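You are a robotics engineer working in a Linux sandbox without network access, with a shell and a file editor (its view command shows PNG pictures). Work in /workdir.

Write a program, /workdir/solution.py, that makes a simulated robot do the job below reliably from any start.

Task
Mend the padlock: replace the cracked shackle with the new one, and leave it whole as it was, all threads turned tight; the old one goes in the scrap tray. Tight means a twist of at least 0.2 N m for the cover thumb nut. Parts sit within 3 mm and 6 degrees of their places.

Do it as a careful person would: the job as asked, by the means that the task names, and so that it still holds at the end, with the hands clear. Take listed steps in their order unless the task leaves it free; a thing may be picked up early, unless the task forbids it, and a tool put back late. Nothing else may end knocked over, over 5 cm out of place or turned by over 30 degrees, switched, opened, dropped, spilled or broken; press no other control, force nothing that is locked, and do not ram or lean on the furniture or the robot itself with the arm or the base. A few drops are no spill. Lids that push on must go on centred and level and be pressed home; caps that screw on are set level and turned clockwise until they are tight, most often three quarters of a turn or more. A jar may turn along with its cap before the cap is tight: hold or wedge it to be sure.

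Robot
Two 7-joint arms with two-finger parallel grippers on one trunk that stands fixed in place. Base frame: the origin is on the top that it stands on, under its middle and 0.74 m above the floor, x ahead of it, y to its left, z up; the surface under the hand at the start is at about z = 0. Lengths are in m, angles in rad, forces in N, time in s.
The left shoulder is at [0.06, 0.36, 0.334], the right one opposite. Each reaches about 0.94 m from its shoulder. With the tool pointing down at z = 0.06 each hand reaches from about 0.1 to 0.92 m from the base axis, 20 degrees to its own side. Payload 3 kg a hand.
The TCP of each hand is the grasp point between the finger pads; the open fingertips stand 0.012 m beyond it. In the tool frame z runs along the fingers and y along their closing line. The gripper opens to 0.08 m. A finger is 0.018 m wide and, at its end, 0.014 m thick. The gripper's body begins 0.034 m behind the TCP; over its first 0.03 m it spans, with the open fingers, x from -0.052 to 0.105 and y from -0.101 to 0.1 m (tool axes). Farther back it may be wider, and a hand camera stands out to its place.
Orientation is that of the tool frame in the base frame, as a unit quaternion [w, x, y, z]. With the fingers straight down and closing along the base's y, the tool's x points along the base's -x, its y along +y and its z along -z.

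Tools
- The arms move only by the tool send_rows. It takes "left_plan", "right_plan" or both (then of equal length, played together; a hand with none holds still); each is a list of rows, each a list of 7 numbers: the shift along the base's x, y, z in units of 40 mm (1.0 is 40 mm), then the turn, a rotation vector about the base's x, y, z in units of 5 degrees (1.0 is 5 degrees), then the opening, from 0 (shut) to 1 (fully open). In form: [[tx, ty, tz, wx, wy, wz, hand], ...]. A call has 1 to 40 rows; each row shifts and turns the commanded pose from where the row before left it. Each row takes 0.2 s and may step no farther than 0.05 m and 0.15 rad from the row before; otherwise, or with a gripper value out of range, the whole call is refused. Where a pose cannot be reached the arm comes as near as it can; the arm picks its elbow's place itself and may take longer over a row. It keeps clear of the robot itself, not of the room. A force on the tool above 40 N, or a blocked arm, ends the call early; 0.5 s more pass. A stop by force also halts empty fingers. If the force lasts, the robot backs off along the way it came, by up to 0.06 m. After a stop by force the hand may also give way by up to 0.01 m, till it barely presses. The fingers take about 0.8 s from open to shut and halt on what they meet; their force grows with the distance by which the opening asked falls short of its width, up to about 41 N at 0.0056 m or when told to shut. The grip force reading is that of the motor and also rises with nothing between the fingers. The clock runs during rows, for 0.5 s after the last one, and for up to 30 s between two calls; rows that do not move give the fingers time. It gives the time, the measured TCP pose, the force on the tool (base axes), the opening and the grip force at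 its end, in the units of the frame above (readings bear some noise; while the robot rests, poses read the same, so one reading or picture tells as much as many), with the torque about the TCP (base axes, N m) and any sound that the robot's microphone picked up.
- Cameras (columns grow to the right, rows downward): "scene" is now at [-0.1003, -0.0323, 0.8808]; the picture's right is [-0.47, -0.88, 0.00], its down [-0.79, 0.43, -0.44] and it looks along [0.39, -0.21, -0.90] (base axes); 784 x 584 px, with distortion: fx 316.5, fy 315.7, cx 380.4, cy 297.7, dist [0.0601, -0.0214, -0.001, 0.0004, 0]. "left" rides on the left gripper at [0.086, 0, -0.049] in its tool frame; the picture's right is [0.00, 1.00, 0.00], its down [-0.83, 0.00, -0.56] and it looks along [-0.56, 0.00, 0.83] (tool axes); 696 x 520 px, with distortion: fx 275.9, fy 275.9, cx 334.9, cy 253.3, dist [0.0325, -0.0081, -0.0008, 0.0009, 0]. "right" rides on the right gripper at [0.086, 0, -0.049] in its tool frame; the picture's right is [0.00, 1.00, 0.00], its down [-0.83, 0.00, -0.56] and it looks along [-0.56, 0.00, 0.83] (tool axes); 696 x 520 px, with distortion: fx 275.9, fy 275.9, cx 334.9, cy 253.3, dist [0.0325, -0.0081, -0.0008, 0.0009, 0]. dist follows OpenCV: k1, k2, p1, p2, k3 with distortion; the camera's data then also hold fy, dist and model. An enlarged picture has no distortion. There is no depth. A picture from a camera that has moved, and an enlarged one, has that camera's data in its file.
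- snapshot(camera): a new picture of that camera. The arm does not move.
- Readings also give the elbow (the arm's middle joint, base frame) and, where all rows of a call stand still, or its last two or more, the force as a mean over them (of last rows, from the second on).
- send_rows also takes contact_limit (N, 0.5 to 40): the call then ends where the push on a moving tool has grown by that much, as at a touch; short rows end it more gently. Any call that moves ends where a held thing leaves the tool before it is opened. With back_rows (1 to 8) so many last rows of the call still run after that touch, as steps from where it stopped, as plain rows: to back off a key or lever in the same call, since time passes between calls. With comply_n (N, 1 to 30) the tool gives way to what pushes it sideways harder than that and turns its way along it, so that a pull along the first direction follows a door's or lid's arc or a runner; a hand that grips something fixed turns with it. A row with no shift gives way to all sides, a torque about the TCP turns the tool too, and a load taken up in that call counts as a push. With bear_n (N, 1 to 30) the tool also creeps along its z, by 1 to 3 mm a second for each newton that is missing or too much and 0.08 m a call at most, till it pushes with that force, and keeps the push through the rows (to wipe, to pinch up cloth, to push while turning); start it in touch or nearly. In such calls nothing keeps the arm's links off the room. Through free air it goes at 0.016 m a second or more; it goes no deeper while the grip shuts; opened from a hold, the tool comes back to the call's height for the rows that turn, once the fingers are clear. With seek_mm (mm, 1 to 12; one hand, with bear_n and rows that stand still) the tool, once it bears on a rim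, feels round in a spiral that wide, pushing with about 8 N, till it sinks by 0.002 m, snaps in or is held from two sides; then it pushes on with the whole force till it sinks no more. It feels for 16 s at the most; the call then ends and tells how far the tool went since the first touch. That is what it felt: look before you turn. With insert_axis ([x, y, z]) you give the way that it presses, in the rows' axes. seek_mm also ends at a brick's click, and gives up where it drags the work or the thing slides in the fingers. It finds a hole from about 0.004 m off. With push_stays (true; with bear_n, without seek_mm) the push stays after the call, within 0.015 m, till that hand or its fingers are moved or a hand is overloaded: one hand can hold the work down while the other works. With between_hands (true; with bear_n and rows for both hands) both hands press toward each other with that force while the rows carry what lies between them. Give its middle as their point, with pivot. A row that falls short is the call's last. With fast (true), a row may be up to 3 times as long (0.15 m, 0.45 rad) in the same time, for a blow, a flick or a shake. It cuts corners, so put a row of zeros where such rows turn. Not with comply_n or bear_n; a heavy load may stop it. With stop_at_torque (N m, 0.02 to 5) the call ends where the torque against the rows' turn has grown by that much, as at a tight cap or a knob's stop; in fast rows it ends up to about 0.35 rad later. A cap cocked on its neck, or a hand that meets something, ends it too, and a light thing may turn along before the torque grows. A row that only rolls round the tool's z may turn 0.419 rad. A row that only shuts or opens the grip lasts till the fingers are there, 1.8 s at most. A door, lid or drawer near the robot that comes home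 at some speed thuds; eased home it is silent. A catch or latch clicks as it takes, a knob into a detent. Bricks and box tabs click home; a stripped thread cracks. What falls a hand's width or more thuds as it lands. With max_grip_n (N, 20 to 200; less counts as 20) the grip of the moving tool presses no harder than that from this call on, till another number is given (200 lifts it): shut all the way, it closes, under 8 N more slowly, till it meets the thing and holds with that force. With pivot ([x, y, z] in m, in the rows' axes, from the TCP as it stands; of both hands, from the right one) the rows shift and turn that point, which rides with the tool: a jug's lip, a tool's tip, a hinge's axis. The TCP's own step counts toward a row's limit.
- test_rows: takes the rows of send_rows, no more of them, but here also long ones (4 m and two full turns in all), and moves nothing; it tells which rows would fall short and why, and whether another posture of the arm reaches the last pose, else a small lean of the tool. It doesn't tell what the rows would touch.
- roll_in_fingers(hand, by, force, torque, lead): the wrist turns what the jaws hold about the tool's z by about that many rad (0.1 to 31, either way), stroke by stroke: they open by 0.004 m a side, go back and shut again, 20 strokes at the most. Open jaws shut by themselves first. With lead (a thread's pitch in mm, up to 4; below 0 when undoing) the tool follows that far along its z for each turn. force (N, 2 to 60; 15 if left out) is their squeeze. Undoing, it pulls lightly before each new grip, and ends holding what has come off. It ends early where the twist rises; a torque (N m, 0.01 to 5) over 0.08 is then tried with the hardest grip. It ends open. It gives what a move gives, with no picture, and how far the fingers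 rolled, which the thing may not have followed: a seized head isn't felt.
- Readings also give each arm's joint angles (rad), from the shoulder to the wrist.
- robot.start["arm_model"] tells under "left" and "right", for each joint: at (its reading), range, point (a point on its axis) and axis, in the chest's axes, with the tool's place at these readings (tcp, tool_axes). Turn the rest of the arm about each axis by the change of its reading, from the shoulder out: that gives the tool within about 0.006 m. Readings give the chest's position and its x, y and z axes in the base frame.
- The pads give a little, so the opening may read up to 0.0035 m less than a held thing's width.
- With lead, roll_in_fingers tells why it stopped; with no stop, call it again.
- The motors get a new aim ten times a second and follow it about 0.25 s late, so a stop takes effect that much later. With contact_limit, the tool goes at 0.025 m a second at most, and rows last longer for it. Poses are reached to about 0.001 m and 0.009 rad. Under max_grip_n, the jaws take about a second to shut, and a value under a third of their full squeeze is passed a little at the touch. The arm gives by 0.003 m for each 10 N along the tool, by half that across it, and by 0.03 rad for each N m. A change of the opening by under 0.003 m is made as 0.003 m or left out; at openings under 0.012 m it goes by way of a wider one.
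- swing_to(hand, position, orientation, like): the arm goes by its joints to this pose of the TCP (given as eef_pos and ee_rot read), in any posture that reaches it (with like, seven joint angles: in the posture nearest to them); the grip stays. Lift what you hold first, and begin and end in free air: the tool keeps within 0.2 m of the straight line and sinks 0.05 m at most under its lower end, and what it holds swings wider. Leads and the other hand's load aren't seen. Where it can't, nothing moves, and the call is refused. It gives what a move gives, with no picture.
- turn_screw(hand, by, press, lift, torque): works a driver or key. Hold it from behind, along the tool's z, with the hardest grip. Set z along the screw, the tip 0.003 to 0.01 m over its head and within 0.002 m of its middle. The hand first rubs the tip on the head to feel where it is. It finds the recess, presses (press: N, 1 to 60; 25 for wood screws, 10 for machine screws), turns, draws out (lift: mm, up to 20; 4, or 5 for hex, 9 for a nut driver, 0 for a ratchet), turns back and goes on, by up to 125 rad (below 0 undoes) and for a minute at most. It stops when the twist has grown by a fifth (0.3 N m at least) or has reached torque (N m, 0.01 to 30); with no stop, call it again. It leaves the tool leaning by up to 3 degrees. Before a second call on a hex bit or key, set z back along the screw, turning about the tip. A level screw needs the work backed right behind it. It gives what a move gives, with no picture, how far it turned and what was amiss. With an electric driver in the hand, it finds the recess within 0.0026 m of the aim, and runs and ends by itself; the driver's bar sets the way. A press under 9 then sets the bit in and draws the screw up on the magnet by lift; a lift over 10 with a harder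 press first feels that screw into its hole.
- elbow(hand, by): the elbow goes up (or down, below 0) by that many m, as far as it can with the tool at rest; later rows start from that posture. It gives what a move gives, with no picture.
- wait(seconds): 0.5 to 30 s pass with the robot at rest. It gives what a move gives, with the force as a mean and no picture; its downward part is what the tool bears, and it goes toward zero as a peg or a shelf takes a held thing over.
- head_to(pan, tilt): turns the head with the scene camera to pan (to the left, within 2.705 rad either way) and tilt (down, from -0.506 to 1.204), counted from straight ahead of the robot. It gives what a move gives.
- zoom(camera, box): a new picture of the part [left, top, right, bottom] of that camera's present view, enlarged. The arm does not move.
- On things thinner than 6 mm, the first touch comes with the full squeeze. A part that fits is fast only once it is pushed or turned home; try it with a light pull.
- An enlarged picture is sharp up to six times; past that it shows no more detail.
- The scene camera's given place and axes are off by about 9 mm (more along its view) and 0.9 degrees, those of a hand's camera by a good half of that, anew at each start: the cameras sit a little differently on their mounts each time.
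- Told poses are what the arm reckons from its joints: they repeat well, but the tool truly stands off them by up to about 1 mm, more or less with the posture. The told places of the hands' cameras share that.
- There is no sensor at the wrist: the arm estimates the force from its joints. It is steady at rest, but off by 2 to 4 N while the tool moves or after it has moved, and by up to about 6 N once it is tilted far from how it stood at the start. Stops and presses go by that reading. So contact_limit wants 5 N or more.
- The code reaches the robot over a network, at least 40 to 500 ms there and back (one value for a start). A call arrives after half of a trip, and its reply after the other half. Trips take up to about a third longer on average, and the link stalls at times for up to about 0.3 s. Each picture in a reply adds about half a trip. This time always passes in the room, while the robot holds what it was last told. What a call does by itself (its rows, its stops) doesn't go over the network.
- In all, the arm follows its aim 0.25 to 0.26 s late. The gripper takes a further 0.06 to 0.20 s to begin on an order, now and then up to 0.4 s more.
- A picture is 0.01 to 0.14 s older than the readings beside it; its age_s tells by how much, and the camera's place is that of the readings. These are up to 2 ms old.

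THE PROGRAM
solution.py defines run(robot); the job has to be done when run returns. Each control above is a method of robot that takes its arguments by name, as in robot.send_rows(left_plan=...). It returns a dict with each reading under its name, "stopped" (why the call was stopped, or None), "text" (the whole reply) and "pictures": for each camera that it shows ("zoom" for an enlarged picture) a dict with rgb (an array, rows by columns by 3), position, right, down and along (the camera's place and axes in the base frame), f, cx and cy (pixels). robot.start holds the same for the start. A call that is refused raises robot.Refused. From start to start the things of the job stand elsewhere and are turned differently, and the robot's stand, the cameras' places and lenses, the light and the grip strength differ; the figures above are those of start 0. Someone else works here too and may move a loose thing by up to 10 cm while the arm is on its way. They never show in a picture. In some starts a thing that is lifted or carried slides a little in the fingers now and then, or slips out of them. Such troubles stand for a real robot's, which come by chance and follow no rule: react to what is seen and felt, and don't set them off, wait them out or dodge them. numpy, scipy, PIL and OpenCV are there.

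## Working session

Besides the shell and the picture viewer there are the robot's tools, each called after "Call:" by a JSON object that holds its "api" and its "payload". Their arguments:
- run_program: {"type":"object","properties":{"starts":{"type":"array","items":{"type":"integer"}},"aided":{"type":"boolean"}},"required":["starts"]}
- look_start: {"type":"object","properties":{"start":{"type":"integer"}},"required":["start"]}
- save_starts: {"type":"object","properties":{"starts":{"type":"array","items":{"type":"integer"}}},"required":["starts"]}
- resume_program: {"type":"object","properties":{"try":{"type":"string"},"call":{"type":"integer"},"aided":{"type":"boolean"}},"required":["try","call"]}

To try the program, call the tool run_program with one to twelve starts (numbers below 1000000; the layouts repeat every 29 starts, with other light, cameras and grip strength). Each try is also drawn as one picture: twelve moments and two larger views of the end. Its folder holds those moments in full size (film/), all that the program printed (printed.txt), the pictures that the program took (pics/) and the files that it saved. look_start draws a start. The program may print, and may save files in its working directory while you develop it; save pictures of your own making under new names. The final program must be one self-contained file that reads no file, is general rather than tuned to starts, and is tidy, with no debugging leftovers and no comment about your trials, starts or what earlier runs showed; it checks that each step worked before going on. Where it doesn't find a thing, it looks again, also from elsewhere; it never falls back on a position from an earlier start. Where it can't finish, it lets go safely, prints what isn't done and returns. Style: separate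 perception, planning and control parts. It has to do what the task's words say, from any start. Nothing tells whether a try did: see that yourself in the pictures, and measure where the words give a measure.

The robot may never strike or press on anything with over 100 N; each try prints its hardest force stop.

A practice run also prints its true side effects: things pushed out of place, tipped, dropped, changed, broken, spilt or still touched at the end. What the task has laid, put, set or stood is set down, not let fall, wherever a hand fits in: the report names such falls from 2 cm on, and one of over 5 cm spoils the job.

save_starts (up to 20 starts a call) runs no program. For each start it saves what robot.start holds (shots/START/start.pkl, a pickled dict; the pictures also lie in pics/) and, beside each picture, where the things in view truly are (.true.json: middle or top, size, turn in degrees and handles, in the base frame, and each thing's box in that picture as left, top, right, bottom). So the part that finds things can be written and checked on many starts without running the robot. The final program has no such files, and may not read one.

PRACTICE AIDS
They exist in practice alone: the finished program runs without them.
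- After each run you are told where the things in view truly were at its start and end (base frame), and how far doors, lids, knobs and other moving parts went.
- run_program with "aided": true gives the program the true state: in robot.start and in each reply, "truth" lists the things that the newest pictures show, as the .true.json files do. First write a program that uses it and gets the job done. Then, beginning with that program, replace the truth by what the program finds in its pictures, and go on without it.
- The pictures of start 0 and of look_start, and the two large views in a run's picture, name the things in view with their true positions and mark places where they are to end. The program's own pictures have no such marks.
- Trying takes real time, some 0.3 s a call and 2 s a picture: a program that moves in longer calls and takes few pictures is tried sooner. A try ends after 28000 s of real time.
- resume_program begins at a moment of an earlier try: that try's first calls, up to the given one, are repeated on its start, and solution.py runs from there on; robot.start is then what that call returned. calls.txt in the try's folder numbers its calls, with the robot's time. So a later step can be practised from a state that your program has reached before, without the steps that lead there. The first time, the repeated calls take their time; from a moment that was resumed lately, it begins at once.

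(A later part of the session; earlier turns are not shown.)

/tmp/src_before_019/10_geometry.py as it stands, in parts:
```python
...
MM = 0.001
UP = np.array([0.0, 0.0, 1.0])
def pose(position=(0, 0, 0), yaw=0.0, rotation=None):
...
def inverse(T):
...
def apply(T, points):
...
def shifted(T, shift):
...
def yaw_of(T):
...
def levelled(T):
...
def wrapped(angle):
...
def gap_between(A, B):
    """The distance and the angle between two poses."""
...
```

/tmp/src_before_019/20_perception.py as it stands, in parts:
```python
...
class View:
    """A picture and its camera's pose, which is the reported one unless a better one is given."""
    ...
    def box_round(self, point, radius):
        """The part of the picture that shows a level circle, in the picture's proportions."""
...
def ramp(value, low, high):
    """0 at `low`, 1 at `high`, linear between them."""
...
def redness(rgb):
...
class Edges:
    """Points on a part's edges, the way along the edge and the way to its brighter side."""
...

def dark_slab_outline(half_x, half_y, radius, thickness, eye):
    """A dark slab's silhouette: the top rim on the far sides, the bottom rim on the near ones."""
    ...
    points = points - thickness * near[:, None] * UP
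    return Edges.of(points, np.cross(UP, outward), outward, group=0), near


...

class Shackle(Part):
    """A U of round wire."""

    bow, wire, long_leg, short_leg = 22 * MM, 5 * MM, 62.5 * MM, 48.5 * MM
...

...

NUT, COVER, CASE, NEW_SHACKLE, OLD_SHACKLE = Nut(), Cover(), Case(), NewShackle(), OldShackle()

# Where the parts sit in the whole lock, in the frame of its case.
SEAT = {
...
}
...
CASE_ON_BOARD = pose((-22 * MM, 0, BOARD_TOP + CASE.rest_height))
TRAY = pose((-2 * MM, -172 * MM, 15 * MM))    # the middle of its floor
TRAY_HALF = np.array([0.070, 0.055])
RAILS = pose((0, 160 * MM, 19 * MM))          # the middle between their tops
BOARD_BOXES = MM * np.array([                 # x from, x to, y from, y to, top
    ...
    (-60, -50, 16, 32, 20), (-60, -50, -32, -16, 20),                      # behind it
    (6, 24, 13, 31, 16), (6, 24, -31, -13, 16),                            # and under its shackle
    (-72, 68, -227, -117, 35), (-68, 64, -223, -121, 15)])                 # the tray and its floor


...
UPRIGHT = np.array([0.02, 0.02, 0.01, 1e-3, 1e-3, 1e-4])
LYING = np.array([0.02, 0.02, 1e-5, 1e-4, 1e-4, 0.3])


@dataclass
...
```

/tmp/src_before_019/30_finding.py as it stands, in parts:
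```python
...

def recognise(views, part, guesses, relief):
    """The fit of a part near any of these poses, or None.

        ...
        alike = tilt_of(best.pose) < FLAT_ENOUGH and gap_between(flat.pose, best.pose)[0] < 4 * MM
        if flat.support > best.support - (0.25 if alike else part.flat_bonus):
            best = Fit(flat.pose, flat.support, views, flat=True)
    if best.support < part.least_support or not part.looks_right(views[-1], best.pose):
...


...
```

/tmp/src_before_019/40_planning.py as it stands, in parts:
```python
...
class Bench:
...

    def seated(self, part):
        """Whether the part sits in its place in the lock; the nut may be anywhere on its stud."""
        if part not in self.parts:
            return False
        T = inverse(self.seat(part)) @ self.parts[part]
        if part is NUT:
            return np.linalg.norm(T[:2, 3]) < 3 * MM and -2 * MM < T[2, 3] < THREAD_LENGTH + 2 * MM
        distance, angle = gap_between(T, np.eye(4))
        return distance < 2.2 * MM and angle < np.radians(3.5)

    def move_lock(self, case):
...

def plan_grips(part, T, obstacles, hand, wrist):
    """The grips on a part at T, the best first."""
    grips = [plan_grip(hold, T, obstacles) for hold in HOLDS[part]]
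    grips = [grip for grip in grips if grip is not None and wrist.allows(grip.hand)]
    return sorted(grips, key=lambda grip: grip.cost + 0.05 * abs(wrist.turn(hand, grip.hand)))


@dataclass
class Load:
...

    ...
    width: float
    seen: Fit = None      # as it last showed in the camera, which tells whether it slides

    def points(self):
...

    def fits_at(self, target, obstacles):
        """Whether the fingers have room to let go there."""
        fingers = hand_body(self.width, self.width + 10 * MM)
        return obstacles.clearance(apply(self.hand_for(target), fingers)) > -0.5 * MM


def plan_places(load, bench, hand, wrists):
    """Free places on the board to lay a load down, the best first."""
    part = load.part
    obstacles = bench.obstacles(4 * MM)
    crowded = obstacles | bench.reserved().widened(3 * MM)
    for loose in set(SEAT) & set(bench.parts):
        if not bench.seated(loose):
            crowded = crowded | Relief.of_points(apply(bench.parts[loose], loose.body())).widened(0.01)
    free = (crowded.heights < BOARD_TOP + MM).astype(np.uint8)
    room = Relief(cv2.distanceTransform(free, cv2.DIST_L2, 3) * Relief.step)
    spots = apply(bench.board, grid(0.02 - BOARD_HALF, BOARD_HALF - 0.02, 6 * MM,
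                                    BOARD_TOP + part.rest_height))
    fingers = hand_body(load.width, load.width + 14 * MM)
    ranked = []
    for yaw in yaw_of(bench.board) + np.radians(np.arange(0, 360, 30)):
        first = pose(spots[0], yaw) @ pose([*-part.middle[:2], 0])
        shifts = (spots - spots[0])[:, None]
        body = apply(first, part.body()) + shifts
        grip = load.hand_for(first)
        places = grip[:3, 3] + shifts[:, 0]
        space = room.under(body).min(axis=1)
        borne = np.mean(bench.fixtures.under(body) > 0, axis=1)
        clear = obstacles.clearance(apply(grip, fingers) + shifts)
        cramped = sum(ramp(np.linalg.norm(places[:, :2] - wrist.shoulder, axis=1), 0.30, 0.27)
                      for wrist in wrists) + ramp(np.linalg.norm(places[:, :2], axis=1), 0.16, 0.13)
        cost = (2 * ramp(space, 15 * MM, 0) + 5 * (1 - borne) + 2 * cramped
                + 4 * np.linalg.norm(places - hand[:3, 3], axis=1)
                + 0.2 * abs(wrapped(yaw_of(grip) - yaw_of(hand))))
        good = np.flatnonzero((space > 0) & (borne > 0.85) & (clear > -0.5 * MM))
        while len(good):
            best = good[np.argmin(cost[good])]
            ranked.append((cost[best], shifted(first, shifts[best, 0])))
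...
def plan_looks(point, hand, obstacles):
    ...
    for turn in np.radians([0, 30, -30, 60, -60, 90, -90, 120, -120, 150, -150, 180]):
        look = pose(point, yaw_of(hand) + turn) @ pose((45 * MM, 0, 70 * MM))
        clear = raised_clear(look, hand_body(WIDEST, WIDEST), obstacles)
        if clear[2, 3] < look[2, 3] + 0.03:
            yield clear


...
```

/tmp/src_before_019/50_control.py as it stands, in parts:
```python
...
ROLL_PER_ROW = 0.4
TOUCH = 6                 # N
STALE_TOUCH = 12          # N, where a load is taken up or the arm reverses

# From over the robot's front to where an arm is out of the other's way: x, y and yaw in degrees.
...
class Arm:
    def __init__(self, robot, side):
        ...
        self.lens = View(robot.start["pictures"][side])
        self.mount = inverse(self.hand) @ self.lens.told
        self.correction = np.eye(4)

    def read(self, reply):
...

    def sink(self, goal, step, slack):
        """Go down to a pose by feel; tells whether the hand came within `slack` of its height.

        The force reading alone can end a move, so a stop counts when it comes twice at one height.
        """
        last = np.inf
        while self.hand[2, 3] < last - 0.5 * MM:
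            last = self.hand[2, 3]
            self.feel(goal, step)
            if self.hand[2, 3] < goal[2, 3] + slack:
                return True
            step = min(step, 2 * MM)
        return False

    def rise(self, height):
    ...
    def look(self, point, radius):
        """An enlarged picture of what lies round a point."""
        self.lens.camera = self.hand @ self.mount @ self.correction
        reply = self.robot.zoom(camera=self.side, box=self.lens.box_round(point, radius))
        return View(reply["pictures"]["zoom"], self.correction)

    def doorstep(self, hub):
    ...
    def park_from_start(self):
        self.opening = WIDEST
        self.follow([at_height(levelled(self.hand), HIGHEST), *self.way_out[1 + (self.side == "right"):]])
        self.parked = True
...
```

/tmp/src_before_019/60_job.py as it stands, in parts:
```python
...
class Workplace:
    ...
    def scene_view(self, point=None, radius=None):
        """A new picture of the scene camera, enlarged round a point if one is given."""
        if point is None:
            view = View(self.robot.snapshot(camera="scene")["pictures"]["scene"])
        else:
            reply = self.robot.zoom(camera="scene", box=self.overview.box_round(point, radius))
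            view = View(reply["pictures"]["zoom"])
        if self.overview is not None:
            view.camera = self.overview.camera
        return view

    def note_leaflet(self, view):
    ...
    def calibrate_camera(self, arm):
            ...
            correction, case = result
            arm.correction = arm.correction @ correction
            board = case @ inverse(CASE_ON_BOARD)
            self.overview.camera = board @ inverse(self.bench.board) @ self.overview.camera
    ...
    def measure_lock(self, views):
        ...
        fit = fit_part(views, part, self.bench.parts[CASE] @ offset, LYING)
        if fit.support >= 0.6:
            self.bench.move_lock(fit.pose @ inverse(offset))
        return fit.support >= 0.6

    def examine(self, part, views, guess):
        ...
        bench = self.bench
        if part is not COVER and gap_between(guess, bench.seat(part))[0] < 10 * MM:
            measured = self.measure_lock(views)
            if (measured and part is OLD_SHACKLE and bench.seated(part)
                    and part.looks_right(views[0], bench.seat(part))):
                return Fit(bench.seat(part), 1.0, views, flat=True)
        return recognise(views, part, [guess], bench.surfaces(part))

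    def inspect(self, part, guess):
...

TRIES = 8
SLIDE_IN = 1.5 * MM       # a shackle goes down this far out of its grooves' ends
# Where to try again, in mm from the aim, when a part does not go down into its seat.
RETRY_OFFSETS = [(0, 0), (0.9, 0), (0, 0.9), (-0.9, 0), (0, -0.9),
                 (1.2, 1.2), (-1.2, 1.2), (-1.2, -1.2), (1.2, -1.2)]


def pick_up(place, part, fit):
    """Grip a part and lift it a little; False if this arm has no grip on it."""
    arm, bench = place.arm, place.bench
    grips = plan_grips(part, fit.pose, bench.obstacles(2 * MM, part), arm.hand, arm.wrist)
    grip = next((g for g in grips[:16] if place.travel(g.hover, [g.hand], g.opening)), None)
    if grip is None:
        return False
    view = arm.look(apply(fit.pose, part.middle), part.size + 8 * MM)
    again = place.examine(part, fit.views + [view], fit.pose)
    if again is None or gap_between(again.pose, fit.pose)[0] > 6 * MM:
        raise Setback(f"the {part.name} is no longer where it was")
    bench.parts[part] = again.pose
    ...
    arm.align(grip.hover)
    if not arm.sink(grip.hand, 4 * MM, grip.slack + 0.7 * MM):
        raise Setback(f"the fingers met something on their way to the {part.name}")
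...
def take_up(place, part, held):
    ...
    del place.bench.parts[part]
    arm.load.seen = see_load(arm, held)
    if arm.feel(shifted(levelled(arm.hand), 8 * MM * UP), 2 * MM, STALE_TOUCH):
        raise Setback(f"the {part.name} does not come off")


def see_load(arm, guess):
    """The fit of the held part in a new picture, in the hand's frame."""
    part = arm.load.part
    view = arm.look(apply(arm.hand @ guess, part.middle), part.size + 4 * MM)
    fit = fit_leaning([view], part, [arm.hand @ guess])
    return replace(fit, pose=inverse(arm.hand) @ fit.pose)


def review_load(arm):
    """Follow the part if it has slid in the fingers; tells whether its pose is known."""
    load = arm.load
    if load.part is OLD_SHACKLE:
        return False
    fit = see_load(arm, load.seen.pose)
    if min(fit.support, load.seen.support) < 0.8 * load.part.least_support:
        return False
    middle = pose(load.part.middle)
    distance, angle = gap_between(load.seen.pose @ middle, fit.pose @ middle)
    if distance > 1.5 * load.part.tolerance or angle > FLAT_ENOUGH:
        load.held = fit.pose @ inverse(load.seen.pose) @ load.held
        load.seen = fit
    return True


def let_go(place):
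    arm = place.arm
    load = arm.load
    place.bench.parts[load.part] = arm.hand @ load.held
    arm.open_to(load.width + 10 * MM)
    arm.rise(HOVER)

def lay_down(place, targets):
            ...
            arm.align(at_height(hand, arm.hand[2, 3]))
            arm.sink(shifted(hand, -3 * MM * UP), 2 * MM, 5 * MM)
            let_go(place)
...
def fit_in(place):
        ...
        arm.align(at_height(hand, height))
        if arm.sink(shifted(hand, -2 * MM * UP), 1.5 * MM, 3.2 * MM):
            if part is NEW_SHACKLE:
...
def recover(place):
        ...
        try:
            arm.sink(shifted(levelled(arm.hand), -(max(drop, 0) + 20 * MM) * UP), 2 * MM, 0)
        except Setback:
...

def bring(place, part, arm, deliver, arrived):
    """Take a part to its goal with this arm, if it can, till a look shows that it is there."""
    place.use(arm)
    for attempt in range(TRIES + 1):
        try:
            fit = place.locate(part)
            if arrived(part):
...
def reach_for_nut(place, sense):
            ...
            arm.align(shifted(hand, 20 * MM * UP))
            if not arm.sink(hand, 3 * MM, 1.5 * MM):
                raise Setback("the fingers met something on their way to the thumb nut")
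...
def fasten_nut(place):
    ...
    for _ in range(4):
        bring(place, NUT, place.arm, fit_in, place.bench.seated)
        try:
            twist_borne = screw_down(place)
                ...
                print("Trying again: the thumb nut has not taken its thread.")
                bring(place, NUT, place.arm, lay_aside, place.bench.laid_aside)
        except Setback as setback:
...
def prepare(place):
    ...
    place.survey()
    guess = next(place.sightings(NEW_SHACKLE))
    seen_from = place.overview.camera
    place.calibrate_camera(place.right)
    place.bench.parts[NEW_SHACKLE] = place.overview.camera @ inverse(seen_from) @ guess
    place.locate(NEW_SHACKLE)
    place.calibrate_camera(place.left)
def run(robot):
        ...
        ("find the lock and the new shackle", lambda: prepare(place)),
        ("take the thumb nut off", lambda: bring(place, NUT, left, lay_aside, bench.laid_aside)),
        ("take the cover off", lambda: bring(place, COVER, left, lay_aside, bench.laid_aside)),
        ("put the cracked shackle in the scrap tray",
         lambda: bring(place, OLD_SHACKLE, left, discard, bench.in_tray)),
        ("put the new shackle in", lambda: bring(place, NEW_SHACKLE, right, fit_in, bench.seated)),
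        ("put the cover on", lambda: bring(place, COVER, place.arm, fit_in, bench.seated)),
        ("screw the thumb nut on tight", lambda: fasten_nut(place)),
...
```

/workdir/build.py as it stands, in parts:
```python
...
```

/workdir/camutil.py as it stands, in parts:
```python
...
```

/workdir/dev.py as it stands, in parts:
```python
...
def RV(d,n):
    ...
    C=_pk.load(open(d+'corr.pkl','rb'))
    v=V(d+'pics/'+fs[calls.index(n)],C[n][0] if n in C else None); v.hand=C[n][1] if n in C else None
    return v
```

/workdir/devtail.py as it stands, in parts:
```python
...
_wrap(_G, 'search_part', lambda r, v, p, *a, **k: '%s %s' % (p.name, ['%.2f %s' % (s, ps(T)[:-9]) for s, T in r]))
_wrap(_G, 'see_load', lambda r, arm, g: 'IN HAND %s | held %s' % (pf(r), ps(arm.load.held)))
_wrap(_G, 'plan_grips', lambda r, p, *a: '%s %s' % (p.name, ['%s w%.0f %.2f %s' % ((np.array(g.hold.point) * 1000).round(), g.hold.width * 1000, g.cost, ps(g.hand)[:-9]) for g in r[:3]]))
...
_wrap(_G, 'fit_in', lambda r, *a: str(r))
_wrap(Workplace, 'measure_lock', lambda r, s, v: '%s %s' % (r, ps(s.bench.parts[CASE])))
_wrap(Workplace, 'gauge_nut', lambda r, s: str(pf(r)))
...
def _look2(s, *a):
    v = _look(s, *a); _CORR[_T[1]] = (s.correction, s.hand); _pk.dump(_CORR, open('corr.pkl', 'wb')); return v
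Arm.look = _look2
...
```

```bash
cd /workdir; python3 - <<'E'
def edit(p, pairs):
    s=open(p).read()
    for a,b in pairs:
        assert s.count(a)==1,(p,s.count(a),a[:70])
        s=s.replace(a,b)
    open(p,'w').write(s)

edit('src/20_perception.py',[
('''NUT, COVER, CASE, NEW_SHACKLE, OLD_SHACKLE = Nut(), Cover(), Case(), NewShackle(), OldShackle()
''','''NUT, COVER, CASE, NEW_SHACKLE, OLD_SHACKLE = Nut(), Cover(), Case(), NewShackle(), OldShackle()
NEW_SHACKLE_IN_CASE = NewShackleInCase()
'''),
('''LYING = np.array([0.02, 0.02, 1e-5, 1e-4, 1e-4, 0.3])
''','''LYING = np.array([0.02, 0.02, 1e-5, 1e-4, 1e-4, 0.3])
UNMOVED = np.array([2e-5, 2e-5, 2e-5, 5e-4, 5e-4, 5e-4])
'''),
])

edit('src/30_finding.py',[
('''        if flat.support > best.support - (0.25 if alike else part.flat_bonus):
''','''        if flat.support >= max(best.support - (0.25 if alike else part.flat_bonus), part.least_support):
'''),
])

edit('src/40_planning.py',[
('''    def seated(self, part):
        """Whether the part sits in its place in the lock; the nut may be anywhere on its stud."""
        if part not in self.parts:
            return False
        T = inverse(self.seat(part)) @ self.parts[part]
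        if part is NUT:
            return np.linalg.norm(T[:2, 3]) < 3 * MM and -2 * MM < T[2, 3] < THREAD_LENGTH + 2 * MM
        distance, angle = gap_between(T, np.eye(4))
        return distance < 2.2 * MM and angle < np.radians(3.5)
''','''    def is_seat(self, part, T):
        """Whether this pose is the part's place in the lock; the nut may be anywhere on its stud."""
        if part is NUT:
            x, y, rise = apply(inverse(self.seat(NUT)), T[:3, 3])
            return np.hypot(x, y) < 3 * MM and -2 * MM < rise < THREAD_LENGTH + 2 * MM
        distance, angle = gap_between(T, self.seat(part))
        return distance < 2.2 * MM and angle < np.radians(3.5)

    def seated(self, part):
        return part in self.parts and self.is_seat(part, self.parts[part])
'''),
('''def plan_grips(part, T, obstacles, hand, wrist):
    """The grips on a part at T, the best first."""
    grips = [plan_grip(hold, T, obstacles) for hold in HOLDS[part]]
    grips = [grip for grip in grips if grip is not None and wrist.allows(grip.hand)]
    return sorted(grips, key=lambda grip: grip.cost + 0.05 * abs(wrist.turn(hand, grip.hand)))


''',''),
('''    def fits_at(self, target, obstacles):
        """Whether the fingers have room to let go there."""
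        fingers = hand_body(self.width, self.width + 10 * MM)
        return obstacles.clearance(apply(self.hand_for(target), fingers)) > -0.5 * MM

''','''    def fits_at(self, target, obstacles):
        """Whether the fingers have room to let go there."""
        fingers = hand_body(self.width, self.width + 10 * MM)
        return obstacles.clearance(apply(self.hand_for(target), fingers)) > -0.5 * MM

    def footprint(self, target):
        """Points on the part at this pose, and on the fingers that let it go there."""
        body = hand_body(self.width, self.width + 14 * MM)
        tips = apply(self.hand_for(target), body[body[:, 2] < 0])
        return np.concatenate([apply(target, self.part.body()), tips])


def plan_grips(part, T, obstacles, hand, wrist, goal=None):
    """The grips on a part at T, the best first: those that can also set it down at the goal."""
    def rank(grip):
        load = Load(part, inverse(grip.hand) @ T, grip.hold.width)
        serves = goal is None or (wrist.allows(load.hand_for(goal)) and load.fits_at(goal, obstacles))
        return not serves, grip.cost + 0.05 * abs(wrist.turn(hand, grip.hand))

    grips = [plan_grip(hold, T, obstacles) for hold in HOLDS[part]]
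    return sorted([grip for grip in grips if grip is not None and wrist.allows(grip.hand)], key=rank)


def free_room(load, bench, hand, wrists):
    """For each place on the board, how far it is from all that a load has to keep clear of."""
    loose = [apply(T, part.body()) for part, T in bench.parts.items()
             if part in SEAT and not bench.seated(part)]
    if load.part is NUT and bench.seated(COVER):
        cover = Load(COVER, pose((0, 0, -6 * MM), np.pi / 2), 2 * COVER.half_x)
        loose += [cover.footprint(place) for place in plan_places(cover, bench, hand, wrists)[:1]]
    crowded = bench.obstacles(4 * MM) | bench.reserved().widened(3 * MM)
    if loose:
        crowded = crowded | Relief.of_points(np.concatenate(loose)).widened(10 * MM)
    free = (crowded.heights < BOARD_TOP + MM).astype(np.uint8)
    return Relief(cv2.distanceTransform(free, cv2.DIST_L2, 3) * Relief.step)

'''),
('''    """Free places on the board to lay a load down, the best first."""
    part = load.part
    obstacles = bench.obstacles(4 * MM)
    crowded = obstacles | bench.reserved().widened(3 * MM)
    for loose in set(SEAT) & set(bench.parts):
        if not bench.seated(loose):
            crowded = crowded | Relief.of_points(apply(bench.parts[loose], loose.body())).widened(0.01)
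    free = (crowded.heights < BOARD_TOP + MM).astype(np.uint8)
    room = Relief(cv2.distanceTransform(free, cv2.DIST_L2, 3) * Relief.step)
''','''    """Free places on the board to lay a load down, the best first.

    A good place is roomy, near, within both arms' reach, and has the part turned as in the lock.
    """
    part = load.part
    obstacles, room = bench.obstacles(4 * MM), free_room(load, bench, hand, wrists)
'''),
('''        cost = (2 * ramp(space, 15 * MM, 0) + 5 * (1 - borne) + 2 * cramped
''','''        askew = 0 if part is NUT else ramp(abs(wrapped(yaw - yaw_of(bench.board))), 0.6, 1.6)
        cost = (2 * ramp(space, 15 * MM, 0) + 5 * (1 - borne) + 2 * cramped + 3 * askew
'''),
('''        look = pose(point, yaw_of(hand) + turn) @ pose((45 * MM, 0, 70 * MM))
        clear = raised_clear(look, hand_body(WIDEST, WIDEST), obstacles)
        if clear[2, 3] < look[2, 3] + 0.03:
            yield clear
''','''        for ahead in (45 * MM, 10 * MM):
            look = pose(point, yaw_of(hand) + turn) @ pose((ahead, 0, 70 * MM))
            clear = raised_clear(look, hand_body(WIDEST, WIDEST), obstacles)
            if clear[2, 3] < look[2, 3] + 0.03:
                yield clear
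'''),
])

edit('src/50_control.py',[
('''TOUCH = 6                 # N
STALE_TOUCH = 12          # N, where a load is taken up or the arm reverses
''','''TOUCH = 6                 # N; a rise in force that counts as a touch
SNAG = 12                 # N; the same for lifting, where the force reading is less steady
'''),
('''        self.mount = inverse(self.hand) @ self.lens.told
        self.correction = np.eye(4)
''','''        self.mount = inverse(self.hand) @ self.lens.camera
'''),
('''    def sink(self, goal, step, slack):
        """Go down to a pose by feel; tells whether the hand came within `slack` of its height.

        The force reading alone can end a move, so a stop counts when it comes twice at one height.
        """
        last = np.inf
        while self.hand[2, 3] < last - 0.5 * MM:
            last = self.hand[2, 3]
            self.feel(goal, step)
            if self.hand[2, 3] < goal[2, 3] + slack:
                return True
            step = min(step, 2 * MM)
        return False
''','''    def sink(self, goal, creep, slack):
        """Go down to a pose by feel; tells whether the hand came within `slack` of its height.

        It creeps for the last stretch. The force reading alone can end a move, so a stop counts
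        only when it comes twice at one height.
        """
        for stage, step, margin in ((shifted(goal, creep * UP), 4 * MM, 3 * MM), (goal, 1 * MM, slack)):
            last = np.inf
            while self.hand[2, 3] > stage[2, 3] + margin:
                if self.hand[2, 3] > last - 0.5 * MM:
                    return False
                last = self.hand[2, 3]
                self.feel(stage, step)
        return True
'''),
('''        self.lens.camera = self.hand @ self.mount @ self.correction
        reply = self.robot.zoom(camera=self.side, box=self.lens.box_round(point, radius))
        return View(reply["pictures"]["zoom"], self.correction)
''','''        self.lens.camera = self.hand @ self.mount
        reply = self.robot.zoom(camera=self.side, box=self.lens.box_round(point, radius))
        return View(reply["pictures"]["zoom"], self.lens.camera)
'''),
('''*self.way_out[1 + (self.side == "right"):]])''','''*self.way_out[1:]])'''),
])

edit('src/60_job.py',[
('''        if point is None:
            view = View(self.robot.snapshot(camera="scene")["pictures"]["scene"])
        else:
            reply = self.robot.zoom(camera="scene", box=self.overview.box_round(point, radius))
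            view = View(reply["pictures"]["zoom"])
        if self.overview is not None:
            view.camera = self.overview.camera
        return view
''','''        camera = None if self.overview is None else self.overview.camera
        if point is None:
            return View(self.robot.snapshot(camera="scene")["pictures"]["scene"], camera)
        reply = self.robot.zoom(camera="scene", box=self.overview.box_round(point, radius))
        return View(reply["pictures"]["zoom"], camera)
'''),
('''            arm.correction = arm.correction @ correction
''','''            arm.mount = arm.mount @ correction
'''),
('''        if fit.support >= 0.6:
            self.bench.move_lock(fit.pose @ inverse(offset))
        return fit.support >= 0.6
''','''        if fit.support >= 0.4:
            self.bench.move_lock(fit.pose @ inverse(offset))
'''),
('''        if part is not COVER and gap_between(guess, bench.seat(part))[0] < 10 * MM:
            measured = self.measure_lock(views)
            if (measured and part is OLD_SHACKLE and bench.seated(part)
                    and part.looks_right(views[0], bench.seat(part))):
                return Fit(bench.seat(part), 1.0, views, flat=True)
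        return recognise(views, part, [guess], bench.surfaces(part))
''','''        if isinstance(part, Shackle) and gap_between(guess, bench.seat(part))[0] < 10 * MM:
            undisturbed = bench.is_seat(part, guess)
            self.measure_lock(views)
            seat = bench.seat(part)
            if part is OLD_SHACKLE and undisturbed and part.spottiness(views[-1], seat) > 0.15:
                return Fit(seat, 1.0, views, flat=True)
            if part is NEW_SHACKLE:
                fit = fit_part(views, NEW_SHACKLE_IN_CASE, seat, LYING)
                if fit.support >= 0.7:
                    return replace(fit, flat=True)
        return recognise(views, part, [guess], bench.surfaces(part))
'''),
('''def pick_up(place, part, fit):
    """Grip a part and lift it a little; False if this arm has no grip on it."""
    arm, bench = place.arm, place.bench
    grips = plan_grips(part, fit.pose, bench.obstacles(2 * MM, part), arm.hand, arm.wrist)
    grip = next((g for g in grips[:16] if place.travel(g.hover, [g.hand], g.opening)), None)
    if grip is None:
        return False
    view = arm.look(apply(fit.pose, part.middle), part.size + 8 * MM)
    again = place.examine(part, fit.views + [view], fit.pose)
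''','''def pick_up(place, part, fit):
    """Grip a part and lift it a little; False if this arm has no grip on it."""
    arm, bench = place.arm, place.bench
    goal = bench.seat(part) if part in (COVER, NEW_SHACKLE) else None
    grips = plan_grips(part, fit.pose, bench.obstacles(2 * MM, part), arm.hand, arm.wrist, goal)
    grip = next((g for g in grips if place.travel(g.hover, [g.hand], g.opening)), None)
    if grip is None:
        return False
    view = arm.look(apply(fit.pose, part.middle), part.size + 8 * MM)
    again = place.examine(part, fit.views + [view], fit.pose) or place.examine(part, [view], fit.pose)
'''),
('''arm.sink(grip.hand, 4 * MM, grip.slack + 0.7 * MM)''','''arm.sink(grip.hand, 12 * MM, grip.slack + 0.7 * MM)'''),
('''    arm.load.seen = see_load(arm, held)
    if arm.feel(shifted(levelled(arm.hand), 8 * MM * UP), 2 * MM, STALE_TOUCH):
        raise Setback(f"the {part.name} does not come off")


def see_load(arm, guess):
    """The fit of the held part in a new picture, in the hand's frame."""
    part = arm.load.part
    view = arm.look(apply(arm.hand @ guess, part.middle), part.size + 4 * MM)
    fit = fit_leaning([view], part, [arm.hand @ guess])
    return replace(fit, pose=inverse(arm.hand) @ fit.pose)


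def review_load(arm):
    """Follow the part if it has slid in the fingers; tells whether its pose is known."""
    load = arm.load
    if load.part is OLD_SHACKLE:
        return False
    fit = see_load(arm, load.seen.pose)
    if min(fit.support, load.seen.support) < 0.8 * load.part.least_support:
        return False
    middle = pose(load.part.middle)
    distance, angle = gap_between(load.seen.pose @ middle, fit.pose @ middle)
    if distance > 1.5 * load.part.tolerance or angle > FLAT_ENOUGH:
        load.held = fit.pose @ inverse(load.seen.pose) @ load.held
        load.seen = fit
    return True
''','''    review_load(arm)
    if arm.feel(shifted(levelled(arm.hand), 8 * MM * UP), 2 * MM, SNAG):
        raise Setback(f"the {part.name} does not come off")


def review_load(arm):
    """Look at the held part and follow it if it has slid; tells whether its pose is known."""
    load = arm.load
    part, first = load.part, load.seen is None
    if part is OLD_SHACKLE:
        return False
    expected = arm.hand @ (load.held if first else load.seen)
    view = arm.look(apply(expected, part.middle), part.size + 4 * MM)
    fit, slid = follow_part(view, part, expected, FREE if first else UNMOVED)
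    if fit.support < 0.75 * part.least_support:
        return False
    if slid:
        load.held = inverse(arm.hand) @ fit.pose @ inverse(expected) @ arm.hand @ load.held
    if slid or first:
        load.seen = inverse(arm.hand) @ fit.pose
    return True
'''),
('''arm.sink(shifted(hand, -3 * MM * UP), 2 * MM, 5 * MM)''','''arm.sink(shifted(hand, -3 * MM * UP), 9 * MM, 4 * MM)'''),
('''arm.sink(shifted(hand, -2 * MM * UP), 1.5 * MM, 3.2 * MM)''','''arm.sink(shifted(hand, -2 * MM * UP), 25 * MM, 3.2 * MM)'''),
('''-(max(drop, 0) + 20 * MM) * UP), 2 * MM, 0)''','''-(max(drop, 0) + 20 * MM) * UP), 40 * MM, MM)'''),
('''arm.sink(hand, 3 * MM, 1.5 * MM)''','''arm.sink(hand, 12 * MM, 1.5 * MM)'''),
('''def bring(place, part, arm, deliver, arrived):
    """Take a part to its goal with this arm, if it can, till a look shows that it is there."""
    place.use(arm)
    for attempt in range(TRIES + 1):
        try:
''','''def bring(place, part, arms, deliver, arrived):
    """Take a part to its goal till a look shows that it is there; the arms try it by turns."""
    place.use(arms[0])
    for attempt in range(TRIES + 1):
        arm = arms[attempt // TRIES_PER_ARM % len(arms)]
        try:
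'''),
('''TRIES = 8
''','''TRIES, TRIES_PER_ARM = 12, 4
'''),
('''        bring(place, NUT, place.arm, fit_in, place.bench.seated)
''','''        arms = [place.arm, place.other(place.arm)]
        bring(place, NUT, arms, fit_in, place.bench.seated)
'''),
('''bring(place, NUT, place.arm, lay_aside, place.bench.laid_aside)''','''bring(place, NUT, arms, lay_aside, place.bench.laid_aside)'''),
('''    guess = next(place.sightings(NEW_SHACKLE))
    seen_from = place.overview.camera
    place.calibrate_camera(place.right)
    place.bench.parts[NEW_SHACKLE] = place.overview.camera @ inverse(seen_from) @ guess
''','''    place.calibrate_camera(place.right)
'''),
('''bring(place, NUT, left, lay_aside''','''bring(place, NUT, [left, right], lay_aside'''),
('''bring(place, COVER, left, lay_aside''','''bring(place, COVER, [left, right], lay_aside'''),
('''bring(place, OLD_SHACKLE, left, discard''','''bring(place, OLD_SHACKLE, [left], discard'''),
('''bring(place, NEW_SHACKLE, right, fit_in''','''bring(place, NEW_SHACKLE, [right, left], fit_in'''),
('''bring(place, COVER, place.arm, fit_in''','''bring(place, COVER, [right, left], fit_in'''),
('''RETRY_OFFSETS = [(0, 0), (0.9, 0), (0, 0.9), (-0.9, 0), (0, -0.9),
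                 (1.2, 1.2), (-1.2, 1.2), (-1.2, -1.2), (1.2, -1.2)]''','''RETRY_OFFSETS = [(0, 0), (0.9, 0), (0, 0.9), (-0.9, 0), (0, -0.9),
                 (1.3, 1.3), (-1.3, 1.3), (-1.3, -1.3), (1.3, -1.3)]'''),
])
edit('src/40_planning.py',[('''    seen: Fit = None      # as it last showed in the camera, which tells whether it slides
''','''    seen: np.ndarray = None    # as it showed in the camera, which tells whether it slides
''')])
edit('src/30_finding.py',[('''def recognise(views, part, guesses, relief):''','''def follow_part(view, part, expected, spread):
    """The fit of a part that should be at a pose, and whether it is clearly elsewhere."""
    there = fit_part([view], part, expected, spread, near=True)
    elsewhere = fit_leaning([view], part, [expected])
    return (elsewhere, True) if elsewhere.support > there.support + 0.1 else (there, False)


def recognise(views, part, guesses, relief):''')])
edit('devtail.py',[
("""_wrap(_G, 'see_load', lambda r, arm, g: 'IN HAND %s | held %s' % (pf(r), ps(arm.load.held)))""",
"""_wrap(_G, 'follow_part', lambda r, *a: '%s %s' % (pf(r[0]), 'SLID' if r[1] else ''))
_wrap(_G, 'review_load', lambda r, arm: 'IN HAND %s seen %s | held %s' % (r, None if arm.load.seen is None else ps(arm.load.seen), ps(arm.load.held)))"""),
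("""lambda r, s, v: '%s %s' % (r, ps(s.bench.parts[CASE])))""","""lambda r, s, v: ps(s.bench.parts[CASE]))
_wrap(Workplace, 'examine', lambda r, s, p, v, g: '%s %d views %s' % (p.name, len(v), pf(r)))"""),
("(s.correction, s.hand)","(s.mount, s.hand)"),
])
edit('dev.py',[("""v=V(d+'pics/'+fs[calls.index(n)],C[n][0] if n in C else None); v.hand=C[n][1] if n in C else None
""","""v=V(d+'pics/'+fs[calls.index(n)]); v.hand=C[n][1] if n in C else None
    if n in C: v.camera=v.told@C[n][0] if '/018_' in d else C[n][1]@C[n][0]
""")])
E
python3 build.py devtail; time python3 /tmp/t4.py 2>&1 | sed 's/  */ /g'
```

```text
2042 lines
1.0 -1.0 [-264.42464126 27.5753618 ] [-29.76909483 262.23090823]
0 [0.256, 0.155, 0.016] 0 nut [153.33 53.24 24. ] yaw -90.0 cover 34 [254.07 41.35 19. ] yaw 0.0 grips 10 [1.0, 1.4] 2.9
1 [0.14, 0.111, 0.02] 10 nut [242.22 -71.62 24. ] yaw -90.0 cover 21 [230.37 65.14 19. ] yaw -30.0 grips 9 [1.4, 2.0] 3.0
2 [0.099, 0.173, 0.016] 0 nut [153.33 53.24 24. ] yaw -90.0 cover 30 [242.22 53.24 19. ] yaw 30.0 grips 11 [0.4, 1.4] 3.0
3 [0.255, 0.122, 0.018] 5 nut [153.33 53.24 24. ] yaw -90.0 cover 24 [254.07 -95.41 19. ] yaw 0.0 grips 13 [0.0, 0.4] 3.0
4 [0.107, 0.138, 0.016] 0 nut [153.33 53.24 24. ] yaw -90.0 cover 22 [242.22 53.24 19. ] yaw 30.0 grips 15 [1.3, 1.4] 3.0
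5 [0.19, 0.12, 0.024] 0 nut [153.33 53.24 24. ] yaw -90.0 cover 27 [248.15 41.35 19. ] yaw 30.0 grips 18 [0.0, 0.4] 3.0
6 [0.159, 0.149, 0.02] 11 nut [153.33 53.24 24. ] yaw -90.0 cover 25 [242.22 53.24 19. ] yaw 30.0 grips 2 [1.4, 1.8] 3.0
7 [0.177, 0.134, 0.024] 0 nut [153.33 53.24 24. ] yaw -90.0 cover 16 [242.22 53.24 19. ] yaw 30.0 grips 19 [0.0, 0.4] 3.0
8 [0.185, 0.102, 0.024] 1 nut [242.22 17.57 24. ] yaw -90.0 cover 23 [254.07 -95.41 19. ] yaw 0.0 grips 19 [0.0, 0.4] 3.0
9 [0.237, 0.155, 0.02] 7 nut [153.33 53.24 24. ] yaw -90.0 cover 34 [248.15 47.3 19. ] yaw 30.0 grips 10 [0.0, 1.0] 3.0
10 [0.216, 0.148, 0.02] 10 nut [147.41 65.14 24. ] yaw -90.0 cover 21 [236.3 41.35 19. ] yaw 30.0 grips 4 [2.0, 2.3] 3.0
11 [0.248, 0.159, 0.016] 0 nut [212.59 53.24 24. ] yaw -90.0 cover 28 [129.63 65.14 19. ] yaw 30.0 grips 9 [1.4, 1.8] 3.0
12 [0.215, 0.114, 0.02] 10 nut [153.33 53.24 24. ] yaw -90.0 cover 22 [ 248.15 -101.35 19. ] yaw 0.0 grips 8 [0.3, 0.7] 3.0
13 [0.257, 0.2, 0.016] 0 nut [153.33 53.24 24. ] yaw -90.0 cover 33 [242.22 53.24 19. ] yaw 30.0 grips 19 [0.0, 0.4] 3.0
14 [0.107, 0.145, 0.016] 0 nut [153.33 53.24 24. ] yaw -90.0 cover 24 [242.22 53.24 19. ] yaw 30.0 grips 15 [0.0, 0.4] 3.0
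15 [0.204, 0.109, 0.021] 13 nut [153.33 53.24 24. ] yaw -90.0 cover 29 [254.07 -95.41 19. ] yaw 0.0 grips 1 [1.4] 3.1
16 [0.26, 0.125, 0.016] 0 nut [ 224.44 -107.3 24. ] yaw -90.0 cover 28 [129.63 65.14 19. ] yaw 30.0 grips 5 [2.0, 2.0] 3.0
17 [0.226, 0.178, 0.022] 15 nut [218.52 47.3 24. ] yaw -90.0 cover 29 [129.63 65.14 19. ] yaw 30.0 grips 13 [0.0, 0.4] 3.1
18 [0.101, 0.121, 0.016] 0 nut [153.33 53.24 24. ] yaw -90.0 cover 26 [242.22 53.24 19. ] yaw 30.0 grips 16 [0.0, 0.4] 3.0
19 [0.156, 0.129, 0.025] 14 nut [153.33 53.24 24. ] yaw -90.0 cover 24 [236.3 53.24 19. ] yaw 30.0 grips 19 [0.0, 0.4] 3.1
20 [0.176, 0.202, 0.016] 0 nut [153.33 53.24 24. ] yaw -90.0 cover 28 [236.3 53.24 19. ] yaw 30.0 grips 9 [1.4, 1.8] 3.0
21 [0.277, 0.111, 0.014] 17 nut [153.33 53.24 24. ] yaw -90.0 cover 22 [254.07 -89.46 19. ] yaw -30.0 grips 1 [np.float64(3.0)] 3.0
22 [0.149, 0.188, 0.019] 8 nut [153.33 53.24 24. ] yaw -90.0 cover 31 [242.22 53.24 19. ] yaw 30.0 grips 11 [2.0, 2.0] 3.0
23 [0.166, 0.119, 0.022] 9 nut [242.22 -71.62 24. ] yaw -90.0 cover 15 [242.22 53.24 19. ] yaw 30.0 grips 18 [np.float64(0.1), np.float64(0.5)] 3.1
24 [0.163, 0.147, 0.021] 11 nut [147.41 59.19 24. ] yaw -90.0 cover 8 [224.44 65.14 19. ] yaw -30.0 grips 2 [0.3, 0.7] 3.0
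25 [0.212, 0.194, 0.016] 0 nut [218.52 47.3 24. ] yaw -90.0 cover 27 [129.63 65.14 19. ] yaw 30.0 grips 12 [0.0, 0.4] 3.1
26 [0.093, 0.142, 0.016] 0 nut [153.33 53.24 24. ] yaw -90.0 cover 16 [242.22 53.24 19. ] yaw 60.0 grips 19 [0.0, 0.4] 3.1
27 [0.194, 0.189, 0.019] 9 nut [218.52 47.3 24. ] yaw -90.0 cover 26 [129.63 65.14 19. ] yaw 30.0 grips 3 [2.4, 2.4] 3.0
28 [0.136, 0.098, 0.02] 7 nut [242.22 -71.62 24. ] yaw -90.0 cover 30 [242.22 53.24 19. ] yaw 30.0 grips 14 [0.0, 0.4] 3.1
real	1m32.558s
user	1m29.152s
sys	0m3.508s
```

```bash
cd /workdir; cat > exptail.py <<'E'
def _exp(robot):
    place = Workplace(robot)
    place.left.park_from_start(); place.right.park_from_start(); place.survey()
    place.place_board(pose((0.18,-0.03,0)))
    place.use(place.left); arm = place.left
    g = pose((0.215,-0.202,0.042), -np.pi/2)
    print(place.travel(shifted(g,0.03*UP),[g],0.0))
    arm.sink(g, 12*MM, MM)
    print(arm.feel(shifted(g,(0.028,0,0)), MM, 12))
    robot.wait(seconds=1)
    arm.look(g[:3,3],0.1)
    arm.follow([g, shifted(g,0.05*UP)])
_run = _exp
E
python3 build.py devtail exptail
```

```text
2056 lines
```

Call:
{"api": "run_program", "payload": {"starts": [1], "aided": true}}

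```text
start 1: the program ran to its end; ended at 34 s after 14 calls; force stops 0; side effects: none; picture: runs/019_start1/film.png
truly, at the start (base frame, m): new shackle middle [0.14, 0.111, 0.02], turned 31.0 degrees; padlock cover middle [0.158, -0.03, 0.031], turned -90.0 degrees; cover thumb nut middle [0.147, -0.03, 0.042], turned -90.0 degrees; cracked shackle middle [0.183, -0.03, 0.021], turned -90.0 degrees; mend scrap top [0.178, -0.202, 0.015], turned -90.0 degrees; padlock leaflet middle [0.437, -0.081, 0.133], turned -86.0 degrees
truly, at the end (base frame, m): new shackle middle [0.14, 0.111, 0.02], turned 31.0 degrees; padlock cover middle [0.158, -0.03, 0.031], turned -90.0 degrees; cover thumb nut middle [0.147, -0.03, 0.042], turned -90.0 degrees; cracked shackle middle [0.183, -0.03, 0.021], turned -90.0 degrees; mend scrap top [0.189, -0.202, 0.015], turned -90.0 degrees; scrap tray middle [0.189, -0.202, 0.023], turned -90.0 degrees; padlock case middle [0.158, -0.03, 0.028], turned -90.0 degrees; padlock repair board middle [0.18, -0.03, 0.01], turned -90.0 degrees; padlock leaflet middle [0.437, -0.081, 0.133], turned -86.0 degrees
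19 True
30 False
```

```bash
cd /workdir; rm exptail.py
python3 - <<'E'
def edit(p, pairs):
    s=open(p).read()
    for a,b in pairs:
        assert s.count(a)==1,(p,s.count(a),a[:70])
        s=s.replace(a,b)
    open(p,'w').write(s)
open('/workdir/ed.py','w').write('''def edit(p, pairs):
    p='/workdir/'+p; s=open(p).read()
    for a,b in pairs:
        assert s.count(a)==1,(p,s.count(a),a[:70])
        s=s.replace(a,b)
    open(p,'w').write(s)
''')
edit('src/20_perception.py',[
('''def dark_slab_outline(half_x, half_y, radius, thickness, eye):''','''def dark_slab_outline(half_x, half_y, radius, thickness, eye, group=0):'''),
('''    return Edges.of(points, np.cross(UP, outward), outward, group=0), near''','''    return Edges.of(points, np.cross(UP, outward), outward, group), near'''),
('''class Shackle(Part):
    """A U of round wire."""
''','''class Tray(Part):
    name = "scrap tray"
    half, wall, height = np.array([70, 55]) * MM, 4 * MM, 24 * MM
    rest_height = height
    size = 90 * MM
    middle = np.array([0, 0, -height / 2])
    floor = pose((0, 0, wall - height))
    yaws = np.radians(np.arange(-90, 90, 5))
    tolerance = 2 * MM
    flat_bonus = 0.25
    reaches = np.array([12, 12, 9, 6, 4, 3, 2, 2]) * MM
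    leans = []

    def edges(self, eye):
        return dark_slab_outline(*self.half, MM, self.height, eye, group=1)[0]

    def shade(self, rgb, scale, colour=None):
        return -redness(rgb)

    def pattern(self, top):
        inside, around = (rounded_rectangle(*(self.half + side * 8 * MM), MM)[0] for side in (-1, 1))
        return redness(top.rgb), [(inside, 1), (around, -0.7)]

    def body(self):
        rims = [rounded_rectangle(*(self.half - inset), MM)[0] for inset in (0, self.wall / 2, self.wall)]
        return np.concatenate([*rims, apply(self.floor, grid(-self.half, self.half, 4 * MM))])


class Shackle(Part):
    """A U of round wire."""
'''),
('''NEW_SHACKLE_IN_CASE = NewShackleInCase()
''','''NEW_SHACKLE_IN_CASE, TRAY = NewShackleInCase(), Tray()
'''),
('''TRAY = pose((-2 * MM, -172 * MM, 15 * MM))    # the middle of its floor
TRAY_HALF = np.array([0.070, 0.055])
''',''),
('''    (6, 24, 13, 31, 16), (6, 24, -31, -13, 16),                            # and under its shackle
    (-72, 68, -227, -117, 35), (-68, 64, -223, -121, 15)])                 # the tray and its floor
''','''    (6, 24, 13, 31, 16), (6, 24, -31, -13, 16)])                           # and under its shackle
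'''),
])
E
cat > /tmp/t11.py <<'E'
import sys,pickle,re; sys.path.insert(0,'/workdir')
from dev import *
import time
ims=[]; B=Relief.of_board(pose((.18,-.03,0)))
vs=[]
for d in ('018_start2','018_start5','018_start16','018_start19'):
    n=None
    for l in open('runs/'+d+'/log.txt'):
        m=re.search(r"# (\d+) zoom \{'camera': '(left|right)",l)
        if m: n=int(m.group(1))
        if 'locate === cracked' in l: last=n
    vs.append(RV(d,last))
vs.append(RV('019_start1',12) if 0 else V(sorted(glob.glob('runs/019_start1/pics/*zoom.png'))[-1]))
vs+= [V('shots/%d/pics/000_scene.png'%s) for s in (3,7,11,20)]
for v in vs:
    t=time.time(); f=find_part(v,TRAY,np.array([.18,-.2,0]),0.1,B)
    print(None if f is None else (ps(f.pose),round(f.support,2),f.flat),round(time.time()-t,1))
    ims.append(draw(v,[(TRAY,pose((.178,-.202,.035)) if f is None else f.pose)],1.0))
sheet(ims,3)
E
python3 /tmp/t11.py
```

```text
('[ 177.01 -201.94   35.  ] yaw -0.3 tilt 0.0', 0.95, True) 0.3
('[ 177.69 -202.35   35.  ] yaw 0.1 tilt 0.0', 0.96, True) 0.3
('[ 178.01 -201.13   35.  ] yaw -0.3 tilt 0.0', 0.96, True) 0.3
('[ 177.75 -201.68   35.  ] yaw -0.2 tilt 0.0', 0.96, True) 0.3
('[ 185.5  -199.61   40.92] yaw 0.0 tilt 2.1', 0.75, False) 0.3
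('[ 186.78 -207.42   35.  ] yaw 0.8 tilt 0.0', 0.93, True) 0.3
('[ 174.7  -214.53   24.  ] yaw 0.9 tilt 0.0', 0.79, True) 0.3
('[ 178.93 -199.79   35.  ] yaw 0.0 tilt 0.0', 0.91, True) 0.3
('[ 169.86 -213.98   35.  ] yaw -0.2 tilt 0.0', 0.7, True) 0.3
```

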